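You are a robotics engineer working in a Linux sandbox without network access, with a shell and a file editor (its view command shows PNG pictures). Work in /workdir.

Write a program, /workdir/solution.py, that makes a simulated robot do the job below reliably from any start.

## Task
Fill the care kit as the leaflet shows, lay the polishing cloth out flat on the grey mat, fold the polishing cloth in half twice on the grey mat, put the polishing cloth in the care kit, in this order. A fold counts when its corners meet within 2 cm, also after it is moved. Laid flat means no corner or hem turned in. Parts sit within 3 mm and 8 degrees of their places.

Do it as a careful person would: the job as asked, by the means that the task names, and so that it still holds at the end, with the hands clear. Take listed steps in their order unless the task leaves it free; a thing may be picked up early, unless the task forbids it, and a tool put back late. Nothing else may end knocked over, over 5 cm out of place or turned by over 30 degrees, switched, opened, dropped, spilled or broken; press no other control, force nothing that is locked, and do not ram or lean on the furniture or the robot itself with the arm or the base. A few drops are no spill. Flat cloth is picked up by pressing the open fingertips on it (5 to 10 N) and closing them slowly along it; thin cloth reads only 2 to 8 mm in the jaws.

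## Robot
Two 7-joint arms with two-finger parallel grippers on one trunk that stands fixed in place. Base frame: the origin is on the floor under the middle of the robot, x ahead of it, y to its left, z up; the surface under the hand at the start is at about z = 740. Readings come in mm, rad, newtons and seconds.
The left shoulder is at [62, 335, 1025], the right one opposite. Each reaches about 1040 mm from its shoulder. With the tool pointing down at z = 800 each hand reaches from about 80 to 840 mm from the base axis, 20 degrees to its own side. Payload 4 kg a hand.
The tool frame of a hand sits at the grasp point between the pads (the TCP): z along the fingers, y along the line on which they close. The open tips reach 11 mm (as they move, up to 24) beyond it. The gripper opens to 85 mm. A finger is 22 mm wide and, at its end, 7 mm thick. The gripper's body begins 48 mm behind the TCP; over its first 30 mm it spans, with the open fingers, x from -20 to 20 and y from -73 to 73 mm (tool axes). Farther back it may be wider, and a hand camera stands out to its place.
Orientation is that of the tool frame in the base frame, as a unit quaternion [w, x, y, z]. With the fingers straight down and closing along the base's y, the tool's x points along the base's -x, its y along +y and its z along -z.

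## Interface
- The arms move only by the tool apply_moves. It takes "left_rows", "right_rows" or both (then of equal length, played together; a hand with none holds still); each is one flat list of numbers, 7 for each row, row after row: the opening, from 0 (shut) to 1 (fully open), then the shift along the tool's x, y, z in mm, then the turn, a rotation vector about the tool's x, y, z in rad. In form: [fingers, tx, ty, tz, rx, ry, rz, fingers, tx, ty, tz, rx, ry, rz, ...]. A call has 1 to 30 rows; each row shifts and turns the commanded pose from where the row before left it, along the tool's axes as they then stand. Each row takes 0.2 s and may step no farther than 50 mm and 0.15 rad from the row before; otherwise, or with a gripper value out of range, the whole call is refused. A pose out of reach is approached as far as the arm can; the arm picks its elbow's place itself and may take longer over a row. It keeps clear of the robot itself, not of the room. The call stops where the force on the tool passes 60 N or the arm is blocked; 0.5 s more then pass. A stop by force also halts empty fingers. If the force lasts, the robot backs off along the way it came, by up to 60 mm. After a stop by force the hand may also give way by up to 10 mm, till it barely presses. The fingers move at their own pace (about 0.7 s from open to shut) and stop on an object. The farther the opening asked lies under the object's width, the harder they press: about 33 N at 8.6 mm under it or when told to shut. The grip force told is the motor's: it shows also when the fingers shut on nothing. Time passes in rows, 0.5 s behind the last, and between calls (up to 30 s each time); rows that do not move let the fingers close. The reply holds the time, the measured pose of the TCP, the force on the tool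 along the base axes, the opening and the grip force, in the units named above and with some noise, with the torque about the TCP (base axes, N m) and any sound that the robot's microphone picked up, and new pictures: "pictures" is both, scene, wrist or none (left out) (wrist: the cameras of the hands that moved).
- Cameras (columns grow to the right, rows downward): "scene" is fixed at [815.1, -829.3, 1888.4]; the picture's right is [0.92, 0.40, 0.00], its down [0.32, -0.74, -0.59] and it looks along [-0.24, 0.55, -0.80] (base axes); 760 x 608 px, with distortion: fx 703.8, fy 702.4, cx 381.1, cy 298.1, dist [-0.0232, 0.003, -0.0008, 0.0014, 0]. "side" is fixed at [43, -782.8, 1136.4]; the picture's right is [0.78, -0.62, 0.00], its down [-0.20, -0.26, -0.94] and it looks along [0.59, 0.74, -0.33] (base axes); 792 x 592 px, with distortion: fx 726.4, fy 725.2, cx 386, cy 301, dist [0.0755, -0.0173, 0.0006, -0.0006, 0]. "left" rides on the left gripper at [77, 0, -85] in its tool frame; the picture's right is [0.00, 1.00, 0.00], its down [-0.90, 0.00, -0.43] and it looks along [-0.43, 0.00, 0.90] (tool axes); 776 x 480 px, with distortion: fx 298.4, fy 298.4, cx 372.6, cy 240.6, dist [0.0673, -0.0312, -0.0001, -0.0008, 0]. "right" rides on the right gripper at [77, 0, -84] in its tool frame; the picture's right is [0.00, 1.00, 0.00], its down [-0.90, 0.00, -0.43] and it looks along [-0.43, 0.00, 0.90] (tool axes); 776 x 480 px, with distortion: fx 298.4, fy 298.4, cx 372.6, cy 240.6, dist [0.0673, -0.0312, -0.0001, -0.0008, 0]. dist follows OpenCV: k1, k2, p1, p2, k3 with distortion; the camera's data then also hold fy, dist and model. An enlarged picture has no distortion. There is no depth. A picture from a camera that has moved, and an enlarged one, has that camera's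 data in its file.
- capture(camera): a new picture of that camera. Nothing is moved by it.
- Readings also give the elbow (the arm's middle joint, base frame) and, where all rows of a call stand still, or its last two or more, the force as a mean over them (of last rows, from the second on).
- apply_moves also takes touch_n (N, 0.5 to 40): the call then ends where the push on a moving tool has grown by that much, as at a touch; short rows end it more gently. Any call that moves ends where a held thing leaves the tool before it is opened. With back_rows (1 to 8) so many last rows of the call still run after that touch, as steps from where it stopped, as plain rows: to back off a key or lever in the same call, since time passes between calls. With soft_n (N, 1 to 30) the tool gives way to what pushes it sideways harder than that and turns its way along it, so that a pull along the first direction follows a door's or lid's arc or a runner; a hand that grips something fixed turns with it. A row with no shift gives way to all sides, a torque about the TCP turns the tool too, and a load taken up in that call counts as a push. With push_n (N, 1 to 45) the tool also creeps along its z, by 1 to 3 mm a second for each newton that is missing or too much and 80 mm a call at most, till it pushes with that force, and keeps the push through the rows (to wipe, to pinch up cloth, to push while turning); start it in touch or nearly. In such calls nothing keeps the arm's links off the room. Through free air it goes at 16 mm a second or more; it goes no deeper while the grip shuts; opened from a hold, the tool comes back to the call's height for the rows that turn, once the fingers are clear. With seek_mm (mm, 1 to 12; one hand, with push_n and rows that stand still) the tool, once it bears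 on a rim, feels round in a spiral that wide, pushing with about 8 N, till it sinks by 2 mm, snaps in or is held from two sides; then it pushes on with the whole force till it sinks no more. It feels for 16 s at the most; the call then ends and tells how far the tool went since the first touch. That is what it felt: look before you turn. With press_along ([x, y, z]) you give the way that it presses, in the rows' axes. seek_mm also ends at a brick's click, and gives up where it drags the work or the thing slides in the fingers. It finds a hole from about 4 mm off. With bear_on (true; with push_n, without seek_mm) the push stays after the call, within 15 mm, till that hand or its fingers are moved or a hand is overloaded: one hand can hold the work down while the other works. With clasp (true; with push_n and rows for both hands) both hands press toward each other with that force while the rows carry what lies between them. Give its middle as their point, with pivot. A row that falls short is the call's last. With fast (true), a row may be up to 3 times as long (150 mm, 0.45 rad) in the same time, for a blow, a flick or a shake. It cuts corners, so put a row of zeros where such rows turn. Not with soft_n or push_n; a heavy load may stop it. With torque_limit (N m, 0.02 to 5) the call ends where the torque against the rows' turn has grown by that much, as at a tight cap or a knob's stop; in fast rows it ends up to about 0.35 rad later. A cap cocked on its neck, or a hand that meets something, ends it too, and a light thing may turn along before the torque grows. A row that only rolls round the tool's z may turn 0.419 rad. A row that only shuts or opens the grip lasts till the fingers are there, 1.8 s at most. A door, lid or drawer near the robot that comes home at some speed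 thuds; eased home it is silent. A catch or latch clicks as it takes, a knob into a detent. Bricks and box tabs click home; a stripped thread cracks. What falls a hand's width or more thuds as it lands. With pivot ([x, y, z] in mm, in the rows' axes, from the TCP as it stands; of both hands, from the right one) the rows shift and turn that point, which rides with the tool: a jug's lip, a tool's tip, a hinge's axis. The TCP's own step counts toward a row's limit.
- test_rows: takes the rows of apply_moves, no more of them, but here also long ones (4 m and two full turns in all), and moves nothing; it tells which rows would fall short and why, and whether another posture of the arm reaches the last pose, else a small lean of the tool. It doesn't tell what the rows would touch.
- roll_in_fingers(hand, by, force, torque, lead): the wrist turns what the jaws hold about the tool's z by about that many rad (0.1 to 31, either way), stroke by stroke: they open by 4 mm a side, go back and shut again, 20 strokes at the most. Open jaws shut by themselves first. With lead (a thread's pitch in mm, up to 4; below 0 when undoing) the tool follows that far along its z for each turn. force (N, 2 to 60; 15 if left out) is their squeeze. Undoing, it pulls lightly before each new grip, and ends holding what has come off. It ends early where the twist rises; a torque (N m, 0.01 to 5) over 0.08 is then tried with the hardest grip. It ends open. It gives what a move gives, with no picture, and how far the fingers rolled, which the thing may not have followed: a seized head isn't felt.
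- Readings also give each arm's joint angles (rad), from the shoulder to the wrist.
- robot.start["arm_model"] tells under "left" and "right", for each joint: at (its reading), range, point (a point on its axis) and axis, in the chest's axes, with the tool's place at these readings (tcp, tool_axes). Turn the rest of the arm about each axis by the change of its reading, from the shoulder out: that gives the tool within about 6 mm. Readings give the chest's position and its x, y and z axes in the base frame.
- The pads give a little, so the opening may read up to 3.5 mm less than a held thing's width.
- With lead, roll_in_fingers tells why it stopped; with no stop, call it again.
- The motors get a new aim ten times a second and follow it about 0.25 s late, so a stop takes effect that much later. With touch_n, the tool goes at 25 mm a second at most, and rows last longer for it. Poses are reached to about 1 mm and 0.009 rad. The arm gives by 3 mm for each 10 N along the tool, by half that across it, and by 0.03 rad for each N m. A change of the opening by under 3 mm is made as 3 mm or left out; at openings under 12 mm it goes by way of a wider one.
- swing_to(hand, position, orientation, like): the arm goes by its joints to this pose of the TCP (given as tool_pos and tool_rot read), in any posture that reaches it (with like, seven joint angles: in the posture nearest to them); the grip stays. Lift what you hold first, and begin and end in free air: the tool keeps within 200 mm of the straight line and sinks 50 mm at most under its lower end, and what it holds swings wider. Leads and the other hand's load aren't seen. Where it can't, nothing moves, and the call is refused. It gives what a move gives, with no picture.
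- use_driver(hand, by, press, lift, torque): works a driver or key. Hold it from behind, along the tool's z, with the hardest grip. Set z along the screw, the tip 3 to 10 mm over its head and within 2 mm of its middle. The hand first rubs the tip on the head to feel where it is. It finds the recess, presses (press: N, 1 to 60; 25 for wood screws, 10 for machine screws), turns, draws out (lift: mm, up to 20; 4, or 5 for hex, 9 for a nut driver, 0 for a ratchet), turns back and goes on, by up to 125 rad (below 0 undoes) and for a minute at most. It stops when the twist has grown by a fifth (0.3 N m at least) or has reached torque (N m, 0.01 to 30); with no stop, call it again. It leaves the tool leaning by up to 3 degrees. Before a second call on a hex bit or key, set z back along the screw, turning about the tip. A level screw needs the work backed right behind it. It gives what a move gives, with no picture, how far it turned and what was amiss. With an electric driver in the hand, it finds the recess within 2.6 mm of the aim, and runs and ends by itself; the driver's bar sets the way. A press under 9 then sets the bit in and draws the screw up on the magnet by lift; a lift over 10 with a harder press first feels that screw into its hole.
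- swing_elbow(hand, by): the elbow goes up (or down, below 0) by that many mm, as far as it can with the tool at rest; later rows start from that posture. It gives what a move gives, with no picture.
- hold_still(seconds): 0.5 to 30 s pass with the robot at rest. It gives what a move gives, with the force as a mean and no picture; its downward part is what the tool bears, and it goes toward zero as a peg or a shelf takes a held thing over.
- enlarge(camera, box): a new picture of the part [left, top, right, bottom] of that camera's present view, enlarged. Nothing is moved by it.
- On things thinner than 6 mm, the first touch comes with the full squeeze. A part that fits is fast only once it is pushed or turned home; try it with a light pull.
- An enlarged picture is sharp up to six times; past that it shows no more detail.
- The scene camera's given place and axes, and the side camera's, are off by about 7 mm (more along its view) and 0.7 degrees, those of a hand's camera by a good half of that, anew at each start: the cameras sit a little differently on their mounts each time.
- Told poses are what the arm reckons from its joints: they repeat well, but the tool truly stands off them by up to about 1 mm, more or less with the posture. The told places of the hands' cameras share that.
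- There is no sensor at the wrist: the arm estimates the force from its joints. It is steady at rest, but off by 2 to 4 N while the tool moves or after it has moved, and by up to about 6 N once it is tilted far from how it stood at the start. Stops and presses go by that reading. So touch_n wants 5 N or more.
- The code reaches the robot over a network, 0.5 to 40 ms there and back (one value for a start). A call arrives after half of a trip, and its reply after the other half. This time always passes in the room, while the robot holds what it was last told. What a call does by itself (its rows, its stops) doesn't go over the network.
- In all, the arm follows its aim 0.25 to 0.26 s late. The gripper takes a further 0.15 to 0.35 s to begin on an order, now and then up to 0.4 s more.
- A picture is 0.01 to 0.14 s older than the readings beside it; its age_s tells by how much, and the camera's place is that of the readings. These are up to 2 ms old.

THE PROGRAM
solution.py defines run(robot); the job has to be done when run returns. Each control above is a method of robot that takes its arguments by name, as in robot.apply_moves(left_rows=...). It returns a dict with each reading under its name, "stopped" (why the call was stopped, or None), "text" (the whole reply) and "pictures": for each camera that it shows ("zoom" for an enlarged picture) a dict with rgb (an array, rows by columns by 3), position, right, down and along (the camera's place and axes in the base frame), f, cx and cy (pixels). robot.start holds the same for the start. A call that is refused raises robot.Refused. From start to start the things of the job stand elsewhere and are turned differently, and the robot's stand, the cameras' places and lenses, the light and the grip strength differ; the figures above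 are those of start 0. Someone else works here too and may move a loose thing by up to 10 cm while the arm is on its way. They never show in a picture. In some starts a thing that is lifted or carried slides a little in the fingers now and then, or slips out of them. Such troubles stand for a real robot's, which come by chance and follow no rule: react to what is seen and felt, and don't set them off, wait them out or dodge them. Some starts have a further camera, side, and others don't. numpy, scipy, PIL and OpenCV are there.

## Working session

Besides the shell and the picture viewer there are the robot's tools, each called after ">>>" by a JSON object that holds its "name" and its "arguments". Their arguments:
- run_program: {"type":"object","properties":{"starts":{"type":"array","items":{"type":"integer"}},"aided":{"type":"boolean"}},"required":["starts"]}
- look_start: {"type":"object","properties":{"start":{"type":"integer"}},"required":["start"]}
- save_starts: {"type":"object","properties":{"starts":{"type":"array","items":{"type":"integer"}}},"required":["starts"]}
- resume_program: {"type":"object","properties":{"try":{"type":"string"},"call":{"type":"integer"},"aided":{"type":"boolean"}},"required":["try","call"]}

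Start 0 reads:
t: 0.0
left_tool_pos: [566.0, 336.8, 979.5]
left_tool_rot: [0.0, 0.0, 1.0, 0.0]
left_contact_force: [0.0, 0.0, 0.0]
left_torque: [0.0, 0.0, 0.0]
left_grip_width: 85.2
left_finger_force: 0.0
left_joint angles: [0.429, 0.592, 0.766, 1.401, -0.41, 1.312, -2.787]
left_elbow: [279.8, 237.0, 1372.0]
right_tool_pos: [512.1, -180.6, 992.1]
right_tool_rot: [0.0, -0.001, 1.0, 0.001]
right_contact_force: [0.0, 0.0, 0.0]
right_torque: [0.0, 0.0, 0.0]
right_grip_width: 85.2
right_finger_force: 0.0
right_joint angles: [-0.162, 0.564, -0.798, 1.447, 0.407, 1.3, 2.478]
right_elbow: [276.9, -373.0, 1383.0]
chest position: [0.0, -0.1, 1024.8]
chest axes: [[1.0, -0.0002, 0.0], [0.0002, 1.0, 0.0], [0.0, 0.0, 1.0]]
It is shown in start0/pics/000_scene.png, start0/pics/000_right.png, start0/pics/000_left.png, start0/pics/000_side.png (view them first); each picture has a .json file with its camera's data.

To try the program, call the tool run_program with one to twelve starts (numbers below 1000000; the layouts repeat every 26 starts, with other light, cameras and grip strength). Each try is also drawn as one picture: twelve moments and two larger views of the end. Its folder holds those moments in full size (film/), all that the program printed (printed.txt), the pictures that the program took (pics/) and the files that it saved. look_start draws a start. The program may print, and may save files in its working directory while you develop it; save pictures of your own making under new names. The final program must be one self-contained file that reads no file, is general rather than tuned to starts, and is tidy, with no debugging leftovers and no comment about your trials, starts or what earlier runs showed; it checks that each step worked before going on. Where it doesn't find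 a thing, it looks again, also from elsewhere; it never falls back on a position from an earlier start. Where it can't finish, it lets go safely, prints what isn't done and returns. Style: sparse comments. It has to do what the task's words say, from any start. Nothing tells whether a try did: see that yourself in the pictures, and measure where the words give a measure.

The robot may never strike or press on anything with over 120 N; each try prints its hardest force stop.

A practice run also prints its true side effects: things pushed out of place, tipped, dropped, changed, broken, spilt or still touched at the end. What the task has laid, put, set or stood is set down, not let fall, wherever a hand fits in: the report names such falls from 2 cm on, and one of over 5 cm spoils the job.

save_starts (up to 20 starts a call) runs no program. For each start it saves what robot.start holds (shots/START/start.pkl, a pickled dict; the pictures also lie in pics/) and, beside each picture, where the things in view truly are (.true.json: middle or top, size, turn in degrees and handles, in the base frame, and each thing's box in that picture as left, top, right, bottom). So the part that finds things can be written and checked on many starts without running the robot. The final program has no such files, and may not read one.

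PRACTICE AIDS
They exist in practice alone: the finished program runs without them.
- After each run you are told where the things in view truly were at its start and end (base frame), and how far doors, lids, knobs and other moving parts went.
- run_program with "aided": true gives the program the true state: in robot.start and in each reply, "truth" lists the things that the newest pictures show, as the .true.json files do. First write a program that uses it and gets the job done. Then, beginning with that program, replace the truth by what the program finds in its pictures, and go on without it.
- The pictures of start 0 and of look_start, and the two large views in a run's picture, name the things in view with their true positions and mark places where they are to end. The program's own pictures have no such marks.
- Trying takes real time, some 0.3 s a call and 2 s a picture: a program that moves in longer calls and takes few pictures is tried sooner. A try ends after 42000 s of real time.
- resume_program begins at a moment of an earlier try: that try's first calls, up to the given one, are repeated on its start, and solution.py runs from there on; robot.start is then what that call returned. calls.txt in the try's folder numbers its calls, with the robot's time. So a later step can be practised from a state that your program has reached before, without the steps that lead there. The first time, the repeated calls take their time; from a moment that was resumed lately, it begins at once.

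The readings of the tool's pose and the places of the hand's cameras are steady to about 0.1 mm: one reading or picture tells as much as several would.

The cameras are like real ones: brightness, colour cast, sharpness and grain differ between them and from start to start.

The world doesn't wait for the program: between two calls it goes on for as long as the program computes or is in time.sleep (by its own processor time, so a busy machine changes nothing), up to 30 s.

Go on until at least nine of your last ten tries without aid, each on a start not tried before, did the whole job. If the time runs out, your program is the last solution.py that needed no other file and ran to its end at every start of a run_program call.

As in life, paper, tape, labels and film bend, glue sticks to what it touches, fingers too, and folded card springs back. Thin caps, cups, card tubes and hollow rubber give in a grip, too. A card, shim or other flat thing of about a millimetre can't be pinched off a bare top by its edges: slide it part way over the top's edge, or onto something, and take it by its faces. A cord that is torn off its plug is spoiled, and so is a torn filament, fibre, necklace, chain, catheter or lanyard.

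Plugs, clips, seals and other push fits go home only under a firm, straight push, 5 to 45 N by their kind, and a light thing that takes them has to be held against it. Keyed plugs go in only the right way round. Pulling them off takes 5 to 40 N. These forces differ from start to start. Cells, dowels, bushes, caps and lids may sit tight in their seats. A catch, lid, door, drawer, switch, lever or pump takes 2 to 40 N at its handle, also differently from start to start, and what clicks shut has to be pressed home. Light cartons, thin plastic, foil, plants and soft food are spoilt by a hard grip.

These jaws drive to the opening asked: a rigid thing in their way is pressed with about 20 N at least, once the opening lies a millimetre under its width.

```bash
cd /workdir; ls -laR . | head -50; cat start0/pics/*.json; nproc; free -g; python3 -c "import cv2, scipy, numpy, sys; print(cv2.__version__, scipy.__version__, numpy.__version__, sys.version)"; pip list 2>/dev/null
```

```text
.:
total 16
drwxr-xr-x  4 agent agent 4096 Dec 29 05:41 .
drwxr-xr-x 22 root  root  4096 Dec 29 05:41 ..
drwxr-xr-x  2 agent agent 4096 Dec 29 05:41 pics
drwxr-xr-x  3 agent agent 4096 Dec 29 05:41 start0

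./pics:
total 8
drwxr-xr-x 2 agent agent 4096 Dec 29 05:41 .
drwxr-xr-x 4 agent agent 4096 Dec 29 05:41 ..

./start0:
total 12
drwxr-xr-x 3 agent agent 4096 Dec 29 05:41 .
drwxr-xr-x 4 agent agent 4096 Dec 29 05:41 ..
drwxr-xr-x 2 agent agent 4096 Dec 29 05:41 pics

./start0/pics:
total 2200
drwxr-xr-x 2 agent agent   4096 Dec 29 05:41 .
drwxr-xr-x 3 agent agent   4096 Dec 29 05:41 ..
-rw-r--r-- 1 agent agent    271 Jan  1  1970 000_left.json
-rw-r--r-- 1 agent agent 486740 Jan  1  1970 000_left.png
-rw-r--r-- 1 agent agent    274 Jan  1  1970 000_right.json
-rw-r--r-- 1 agent agent 467997 Jan  1  1970 000_right.png
-rw-r--r-- 1 agent agent    274 Jan  1  1970 000_scene.json
-rw-r--r-- 1 agent agent 637607 Jan  1  1970 000_scene.png
-rw-r--r-- 1 agent agent    273 Jan  1  1970 000_side.json
-rw-r--r-- 1 agent agent 628894 Jan  1  1970 000_side.png
{"position": [489.2, 336.1, 1063.5], "right": [0.0003, 1.0, 0.0001], "down": [0.9034, -0.0003, 0.4288], "along": [0.4288, -0.0, -0.9034], "f": 298.4, "cx": 372.6, "cy": 240.6, "fy": 298.4, "dist": [0.0673, -0.0312, -0.0001, -0.0008, 0], "model": "radial", "age_s": 0.045}{"position": [434.9, -180.8, 1075.7], "right": [-0.0014, 1.0, 0.0011], "down": [0.9034, 0.0008, 0.4289], "along": [0.4289, 0.0017, -0.9034], "f": 298.4, "cx": 372.6, "cy": 240.6, "fy": 298.4, "dist": [0.0673, -0.0312, -0.0001, -0.0008, 0], "model": "radial", "age_s": 0.038}{"position": [815.1, -829.3, 1888.4], "right": [0.9175, 0.3977, 0.0], "down": [0.3199, -0.7379, -0.5942], "along": [-0.2363, 0.5452, -0.8043], "f": 703.8, "cx": 381.1, "cy": 298.1, "fy": 702.4, "dist": [-0.0232, 0.003, -0.0008, 0.0014, 0], "model": "radial", "age_s": 0.031}{"position": [43.0, -782.8, 1136.4], "right": [0.7834, -0.6215, 0.0], "down": [-0.2043, -0.2575, -0.9444], "along": [0.587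, 0.7399, -0.3287], "f": 726.4, "cx": 386.0, "cy": 301.0, "fy": 725.2, "dist": [0.0755, -0.0173, 0.0006, -0.0006, 0], "model": "radial", "age_s": 0.03}2
               total        used        free      shared  buff/cache   available
Mem:               3           0           3           0           0           3
Swap:              0           0           0
4.12.0 1.16.1 2.3.5 3.13.15 (main, Aug  5 2026, 12:25:43) [GCC 15.3.0]
```

View /workdir/start0/pics/000_scene.png

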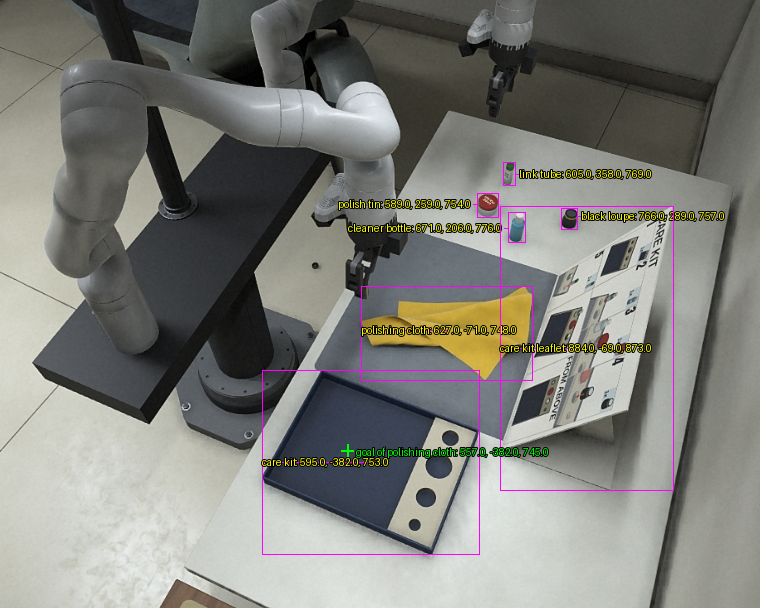

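View /workdir/start0/pics/000_right.png

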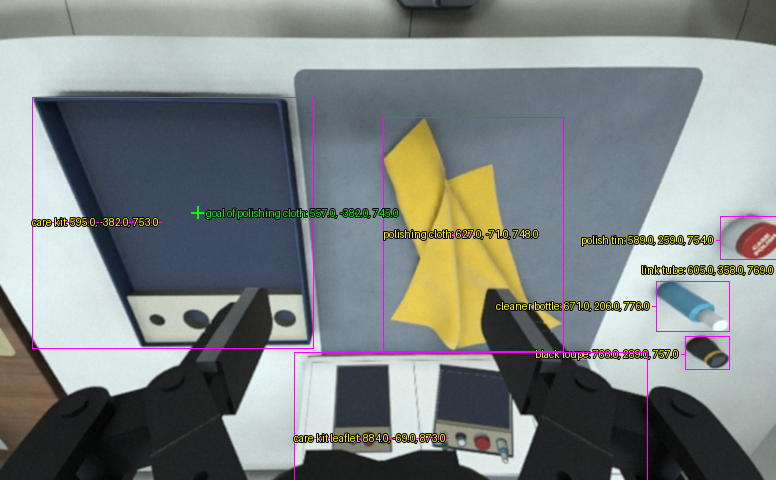

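View /workdir/start0/pics/000_left.png

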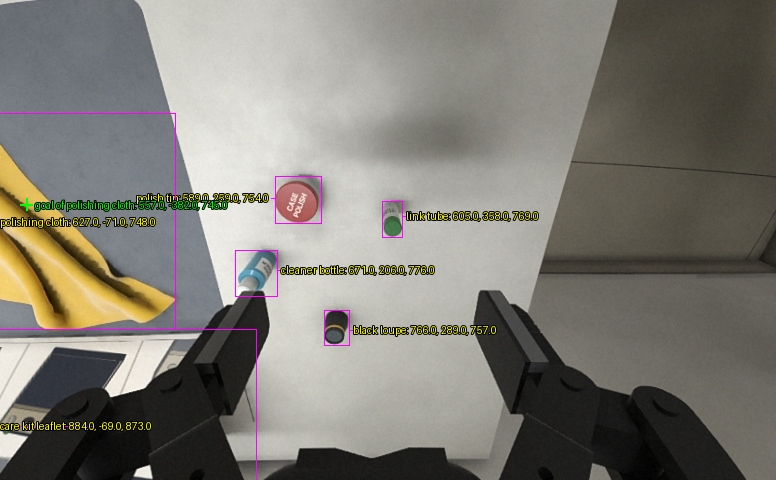

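View /workdir/start0/pics/000_side.png

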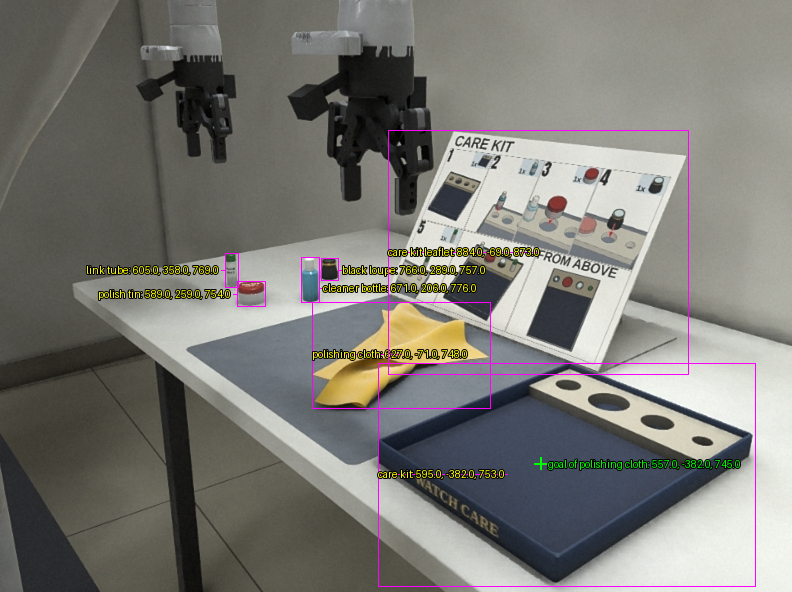

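>>> {"name": "save_starts", "arguments": {"starts": [0,1,2,3,4,5,6,7,8,9,10,11,12,13,14,15,16,17,18,19]}}

```text
shots/0: start.pkl, pics/000_scene.true.json, pics/000_right.true.json, pics/000_left.true.json, pics/000_side.true.json
shots/1: start.pkl, pics/000_scene.true.json, pics/000_right.true.json, pics/000_left.true.json, pics/000_side.true.json
shots/2: start.pkl, pics/000_scene.true.json, pics/000_right.true.json, pics/000_left.true.json, pics/000_side.true.json
shots/3: start.pkl, pics/000_scene.true.json, pics/000_right.true.json, pics/000_left.true.json, pics/000_side.true.json
shots/4: start.pkl, pics/000_scene.true.json, pics/000_right.true.json, pics/000_left.true.json, pics/000_side.true.json
shots/5: start.pkl, pics/000_scene.true.json, pics/000_right.true.json, pics/000_left.true.json, pics/000_side.true.json
shots/6: start.pkl, pics/000_scene.true.json, pics/000_right.true.json, pics/000_left.true.json, pics/000_side.true.json
shots/7: start.pkl, pics/000_scene.true.json, pics/000_right.true.json, pics/000_left.true.json, pics/000_side.true.json
shots/8: start.pkl, pics/000_scene.true.json, pics/000_right.true.json, pics/000_left.true.json, pics/000_side.true.json
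shots/9: start.pkl, pics/000_scene.true.json, pics/000_right.true.json, pics/000_left.true.json, pics/000_side.true.json
shots/10: start.pkl, pics/000_scene.true.json, pics/000_right.true.json, pics/000_left.true.json, pics/000_side.true.json
shots/11: start.pkl, pics/000_scene.true.json, pics/000_right.true.json, pics/000_left.true.json, pics/000_side.true.json
shots/12: start.pkl, pics/000_scene.true.json, pics/000_right.true.json, pics/000_left.true.json, pics/000_side.true.json
shots/13: start.pkl, pics/000_scene.true.json, pics/000_right.true.json, pics/000_left.true.json, pics/000_side.true.json
shots/14: start.pkl, pics/000_scene.true.json, pics/000_right.true.json, pics/000_left.true.json, pics/000_side.true.json
shots/15: start.pkl, pics/000_scene.true.json, pics/000_right.true.json, pics/000_left.true.json, pics/000_side.true.json
shots/16: start.pkl, pics/000_scene.true.json, pics/000_right.true.json, pics/000_left.true.json, pics/000_side.true.json
shots/17: start.pkl, pics/000_scene.true.json, pics/000_right.true.json, pics/000_left.true.json, pics/000_side.true.json
shots/18: start.pkl, pics/000_scene.true.json, pics/000_right.true.json, pics/000_left.true.json, pics/000_side.true.json
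shots/19: start.pkl, pics/000_scene.true.json, pics/000_right.true.json, pics/000_left.true.json, pics/000_side.true.json
```

>>> {"name": "save_starts", "arguments": {"starts": [20,21,22,23,24,25,26,27,28,29,30,31,32,33,34,35,36,37,38,39]}}

```text
shots/20: start.pkl, pics/000_scene.true.json, pics/000_right.true.json, pics/000_left.true.json, pics/000_side.true.json
shots/21: start.pkl, pics/000_scene.true.json, pics/000_right.true.json, pics/000_left.true.json, pics/000_side.true.json
shots/22: start.pkl, pics/000_scene.true.json, pics/000_right.true.json, pics/000_left.true.json, pics/000_side.true.json
shots/23: start.pkl, pics/000_scene.true.json, pics/000_right.true.json, pics/000_left.true.json, pics/000_side.true.json
shots/24: start.pkl, pics/000_scene.true.json, pics/000_right.true.json, pics/000_left.true.json, pics/000_side.true.json
shots/25: start.pkl, pics/000_scene.true.json, pics/000_right.true.json, pics/000_left.true.json, pics/000_side.true.json
shots/26: start.pkl, pics/000_scene.true.json, pics/000_right.true.json, pics/000_left.true.json, pics/000_side.true.json
shots/27: start.pkl, pics/000_scene.true.json, pics/000_right.true.json, pics/000_left.true.json, pics/000_side.true.json
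shots/28: start.pkl, pics/000_scene.true.json, pics/000_right.true.json, pics/000_left.true.json, pics/000_side.true.json
shots/29: start.pkl, pics/000_scene.true.json, pics/000_right.true.json, pics/000_left.true.json, pics/000_side.true.json
shots/30: start.pkl, pics/000_scene.true.json, pics/000_right.true.json, pics/000_left.true.json, pics/000_side.true.json
shots/31: start.pkl, pics/000_scene.true.json, pics/000_right.true.json, pics/000_left.true.json, pics/000_side.true.json
shots/32: start.pkl, pics/000_scene.true.json, pics/000_right.true.json, pics/000_left.true.json, pics/000_side.true.json
shots/33: start.pkl, pics/000_scene.true.json, pics/000_right.true.json, pics/000_left.true.json, pics/000_side.true.json
shots/34: start.pkl, pics/000_scene.true.json, pics/000_right.true.json, pics/000_left.true.json, pics/000_side.true.json
shots/35: start.pkl, pics/000_scene.true.json, pics/000_right.true.json, pics/000_left.true.json, pics/000_side.true.json
shots/36: start.pkl, pics/000_scene.true.json, pics/000_right.true.json, pics/000_left.true.json, pics/000_side.true.json
shots/37: start.pkl, pics/000_scene.true.json, pics/000_right.true.json, pics/000_left.true.json, pics/000_side.true.json
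shots/38: start.pkl, pics/000_scene.true.json, pics/000_right.true.json, pics/000_left.true.json, pics/000_side.true.json
shots/39: start.pkl, pics/000_scene.true.json, pics/000_right.true.json, pics/000_left.true.json, pics/000_side.true.json
```

```bash
cd /workdir; ls shots/0 shots/0/pics; cat shots/0/pics/000_scene.true.json; echo; python3 -c "
import pickle
d=pickle.load(open('shots/0/start.pkl','rb'))
for k,v in d.items():
    if k=='pictures':
        for c,p in v.items(): print(c,{a:(b if a!='rgb' else b.shape) for a,b in p.items()})
    else: print(k,v)
"
```

```text
shots/0:
pics
start.pkl

shots/0/pics:
000_left.json
000_left.png
000_left.true.json
000_right.json
000_right.png
000_right.true.json
000_scene.json
000_scene.png
000_scene.true.json
000_side.json
000_side.png
000_side.true.json
{"time_s": 0.0, "things": [{"name": "link tube", "centre": [605.0, 358.0, 769.0], "size": [18.0, 18.0, 58.0], "yaw": -48.0, "tilt": 0, "foot_top_z": [740.0, 798.0], "box": [503, 162, 515, 185]}, {"name": "cleaner bottle", "centre": [671.0, 206.0, 776.0], "size": [28.0, 28.0, 72.0], "yaw": 177.0, "tilt": 0, "foot_top_z": [740.0, 812.0], "box": [508, 212, 525, 242]}, {"name": "polish tin", "centre": [589.0, 259.0, 754.0], "size": [44.0, 44.0, 29.0], "yaw": 154.0, "tilt": 0, "foot_top_z": [740.0, 769.0], "box": [477, 193, 498, 217]}, {"name": "black loupe", "centre": [766.0, 289.0, 757.0], "size": [32.0, 32.0, 34.0], "yaw": -10.0, "tilt": 0, "foot_top_z": [740.0, 774.0], "box": [561, 208, 577, 229]}, {"name": "polishing cloth", "centre": [627.0, -71.0, 748.0], "corners": [[772.0, -53.0, 746.0], [728.0, 84.0, 742.0], [457.0, -130.0, 749.0], [501.0, -171.0, 744.0]], "top_z": 772.0, "own_corners": [[506.0, -50.0, 741.0], [457.0, -130.0, 749.0], [724.0, -157.0, 741.0], [728.0, 84.0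, 742.0]], "lies_open": 0.44, "box": [361, 286, 532, 380]}, {"name": "grey mat", "top": [615.0, -60.0, 740.0], "size": [400.0, 400.0], "yaw": -90.0}, {"name": "care kit", "top": [557.0, -382.0, 745.0], "size": [216.0, 220.0], "yaw": -90.0}, {"name": "care kit", "centre": [595.0, -382.0, 753.0], "size": [228.0, 308.0, 26.0], "yaw": -90.0, "tilt": 0, "foot_top_z": [740.0, 766.0], "box": [262, 370, 479, 554]}, {"name": "care kit leaflet", "centre": [884.0, -69.0, 873.0], "size": [420.0, 193.0, 265.0], "yaw": -89.0, "tilt": 0, "foot_top_z": [740.0, 1005.0], "box": [500, 206, 673, 490]}]}
stopped None
text t: 0.0
left_tool_pos: [566.0, 336.8, 979.5]
left_tool_rot: [0.0, 0.0, 1.0, 0.0]
left_contact_force: [0.0, 0.0, 0.0]
left_torque: [0.0, 0.0, 0.0]
left_grip_width: 85.2
left_finger_force: 0.0
left_joint angles: [0.429, 0.592, 0.766, 1.401, -0.41, 1.312, -2.787]
left_elbow: [279.8, 237.0, 1372.0]
right_tool_pos: [512.1, -180.6, 992.1]
right_tool_rot: [0.0, -0.001, 1.0, 0.001]
right_contact_force: [0.0, 0.0, 0.0]
right_torque: [0.0, 0.0, 0.0]
right_grip_width: 85.2
right_finger_force: 0.0
right_joint angles: [-0.162, 0.564, -0.798, 1.447, 0.407, 1.3, 2.478]
right_elbow: [276.9, -373.0, 1383.0]
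chest position: [0.0, -0.1, 1024.8]
chest axes: [[1.0, -0.0002, 0.0], [0.0002, 1.0, 0.0], [0.0, 0.0, 1.0]]
t 0.0
left_tool_pos [566.0, 336.8, 979.5]
left_tool_rot [0.0, 0.0, 1.0, 0.0]
left_contact_force [0.0, 0.0, 0.0]
left_torque [0.0, 0.0, 0.0]
left_grip_width 85.2
left_finger_force 0.0
left_joint angles [0.429, 0.592, 0.766, 1.401, -0.41, 1.312, -2.787]
left_elbow [279.8, 237.0, 1372.0]
right_tool_pos [512.1, -180.6, 992.1]
right_tool_rot [0.0, -0.001, 1.0, 0.001]
right_contact_force [0.0, 0.0, 0.0]
right_torque [0.0, 0.0, 0.0]
right_grip_width 85.2
right_finger_force 0.0
right_joint angles [-0.162, 0.564, -0.798, 1.447, 0.407, 1.3, 2.478]
right_elbow [276.9, -373.0, 1383.0]
chest position [0.0, -0.1, 1024.8]
chest axes [[1.0, -0.0002, 0.0], [0.0002, 1.0, 0.0], [0.0, 0.0, 1.0]]
scene {'position': array([ 815.1, -829.3, 1888.4]), 'right': array([0.9175, 0.3977, 0.    ]), 'down': array([ 0.3199, -0.7379, -0.5942]), 'along': array([-0.2363,  0.5452, -0.8043]), 'f': 703.8, 'cx': 381.1, 'cy': 298.1, 'fy': 702.4, 'dist': array([-0.0232,  0.003 , -0.0008,  0.0014,  0.    ]), 'model': 'radial', 'age_s': 0.031, 'rgb': (608, 760, 3)}
right {'position': array([ 434.9, -180.8, 1075.7]), 'right': array([-0.0014,  1.    ,  0.0011]), 'down': array([9.034e-01, 8.000e-04, 4.289e-01]), 'along': array([ 0.4289,  0.0017, -0.9034]), 'f': 298.4, 'cx': 372.6, 'cy': 240.6, 'fy': 298.4, 'dist': array([ 0.0673, -0.0312, -0.0001, -0.0008,  0.    ]), 'model': 'radial', 'age_s': 0.038, 'rgb': (480, 776, 3)}
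left {'position': array([ 489.2,  336.1, 1063.5]), 'right': array([3.e-04, 1.e+00, 1.e-04]), 'down': array([ 9.034e-01, -3.000e-04,  4.288e-01]), 'along': array([ 0.4288, -0.    , -0.9034]), 'f': 298.4, 'cx': 372.6, 'cy': 240.6, 'fy': 298.4, 'dist': array([ 0.0673, -0.0312, -0.0001, -0.0008,  0.    ]), 'model': 'radial', 'age_s': 0.045, 'rgb': (480, 776, 3)}
side {'position': array([  43. , -782.8, 1136.4]), 'right': array([ 0.7834, -0.6215,  0.    ]), 'down': array([-0.2043, -0.2575, -0.9444]), 'along': array([ 0.587 ,  0.7399, -0.3287]), 'f': 726.4, 'cx': 386.0, 'cy': 301.0, 'fy': 725.2, 'dist': array([ 0.0755, -0.0173,  0.0006, -0.0006,  0.    ]), 'model': 'radial', 'age_s': 0.03, 'rgb': (592, 792, 3)}
arm_model {'left': {'at': [0.42987, 0.59114, 0.76603, 1.4008, -0.4105, 1.31249, -2.78694], 'range': [[-3.05433, 3.05433], [-2.19911, 2.19911], [-3.05433, 3.05433], [0.03491, 2.53073], [-3.05433, 3.05433], [-2.04204, 2.04204], [-3.05433, 3.05433]], 'point': [[60.0, 330.0, -128.4], [62.2, 334.9, 0.0], [171.5, 291.8, 174.7], [279.5, 237.2, 346.9], [469.8, 301.5, 291.2], [565.9, 337.0, 264.2], [566.0, 336.9, 96.7]], 'axis': [[0.0, 0.0, -1.0], [0.4168, 0.909, 0.0], [0.5065, -0.2323, 0.8303], [-0.2228, 0.8951, 0.3863], [0.9066, 0.3359, -0.2553], [-0.3473, 0.9378, 0.0005], [-0.0001, 0.0005, -1.0]], 'slides': [False, False, False, False, False, False, False], 'tcp': [566.0, 337.0, -45.3], 'tool_axes': [[-1.0, 0.0, 0.0001], [0.0, 1.0, 0.0005], [-0.0001, 0.0005, -1.0]]}, 'right': {'at': [-0.16301, 0.56357, -0.79692, 1.44758, 0.40631, 1.29992, 2.47907], 'range': [[-3.05433, 3.05433], [-2.19911, 2.19911], [-3.05433, 3.05433], [0.03491, 2.53073], [-3.05433, 3.05433], [-2.04204, 2.04204], [-3.05433, 3.05433]], 'point': [[60.0, -330.0, -128.4], [59.1, -335.3, 0.0], [169.0, -359.8, 177.8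], [276.8, -373.1, 358.1], [431.8, -244.1, 305.0], [512.1, -181.0, 276.7], [512.0, -180.6, 109.3]], 'axis': [[0.0, 0.0, 1.0], [0.1623, 0.9867, 0.0], [-0.5271, 0.0867, -0.8453], [-0.4831, 0.7878, 0.3821], [-0.7586, -0.5945, 0.2666], [-0.6166, 0.7873, 0.0012], [0.0, -0.0015, 1.0]], 'slides': [False, False, False, False, False, False, False], 'tcp': [512.0, -180.4, -32.8], 'tool_axes': [[-1.0, -0.0019, 0.0], [-0.0019, 1.0, 0.0015], [0.0, 0.0015, -1.0]]}}
```

```bash
cd /workdir; mkdir -p dev view; cat > dev/mont.py <<'E'
import sys, cv2, numpy as np
def mont(ims, cols, scale=1.0, labels=None):
    out=[]
    h=max(i.shape[0] for i in ims); w=max(i.shape[1] for i in ims)
    for k,i in enumerate(ims):
        c=np.zeros((h,w,3),np.uint8); c[:i.shape[0],:i.shape[1]]=i if i.ndim==3 else i[...,None]
        c=cv2.resize(c,None,fx=scale,fy=scale,interpolation=cv2.INTER_AREA if scale<1 else cv2.INTER_CUBIC)
        if labels: cv2.putText(c,str(labels[k]),(5,20),0,0.6,(0,0,255),2)
        out.append(c)
    while len(out)%cols: out.append(np.zeros_like(out[0]))
    return np.vstack([np.hstack(out[i:i+cols]) for i in range(0,len(out),cols)])
if __name__=='__main__':
    o=sys.argv[1]; cols=int(sys.argv[2]); sc=float(sys.argv[3]); fs=sys.argv[4:]
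    cv2.imwrite(o,mont([cv2.imread(f) for f in fs],cols,sc,[f.replace('pics/','').replace('.png','')[-22:] for f in fs]))
E
python3 dev/mont.py view/a.png 3 0.8 shots/{0,1,2,3,4,5,6,7,8}/pics/000_scene.png;python3 dev/mont.py view/b.png 3 0.8 shots/{9,10,11,12,13,14,15,16,17}/pics/000_scene.png; python3 dev/mont.py view/c.png 3 0.8 shots/{18,19,20,21,22,23,24,25,26}/pics/000_scene.png
```

```text
(no output)
```

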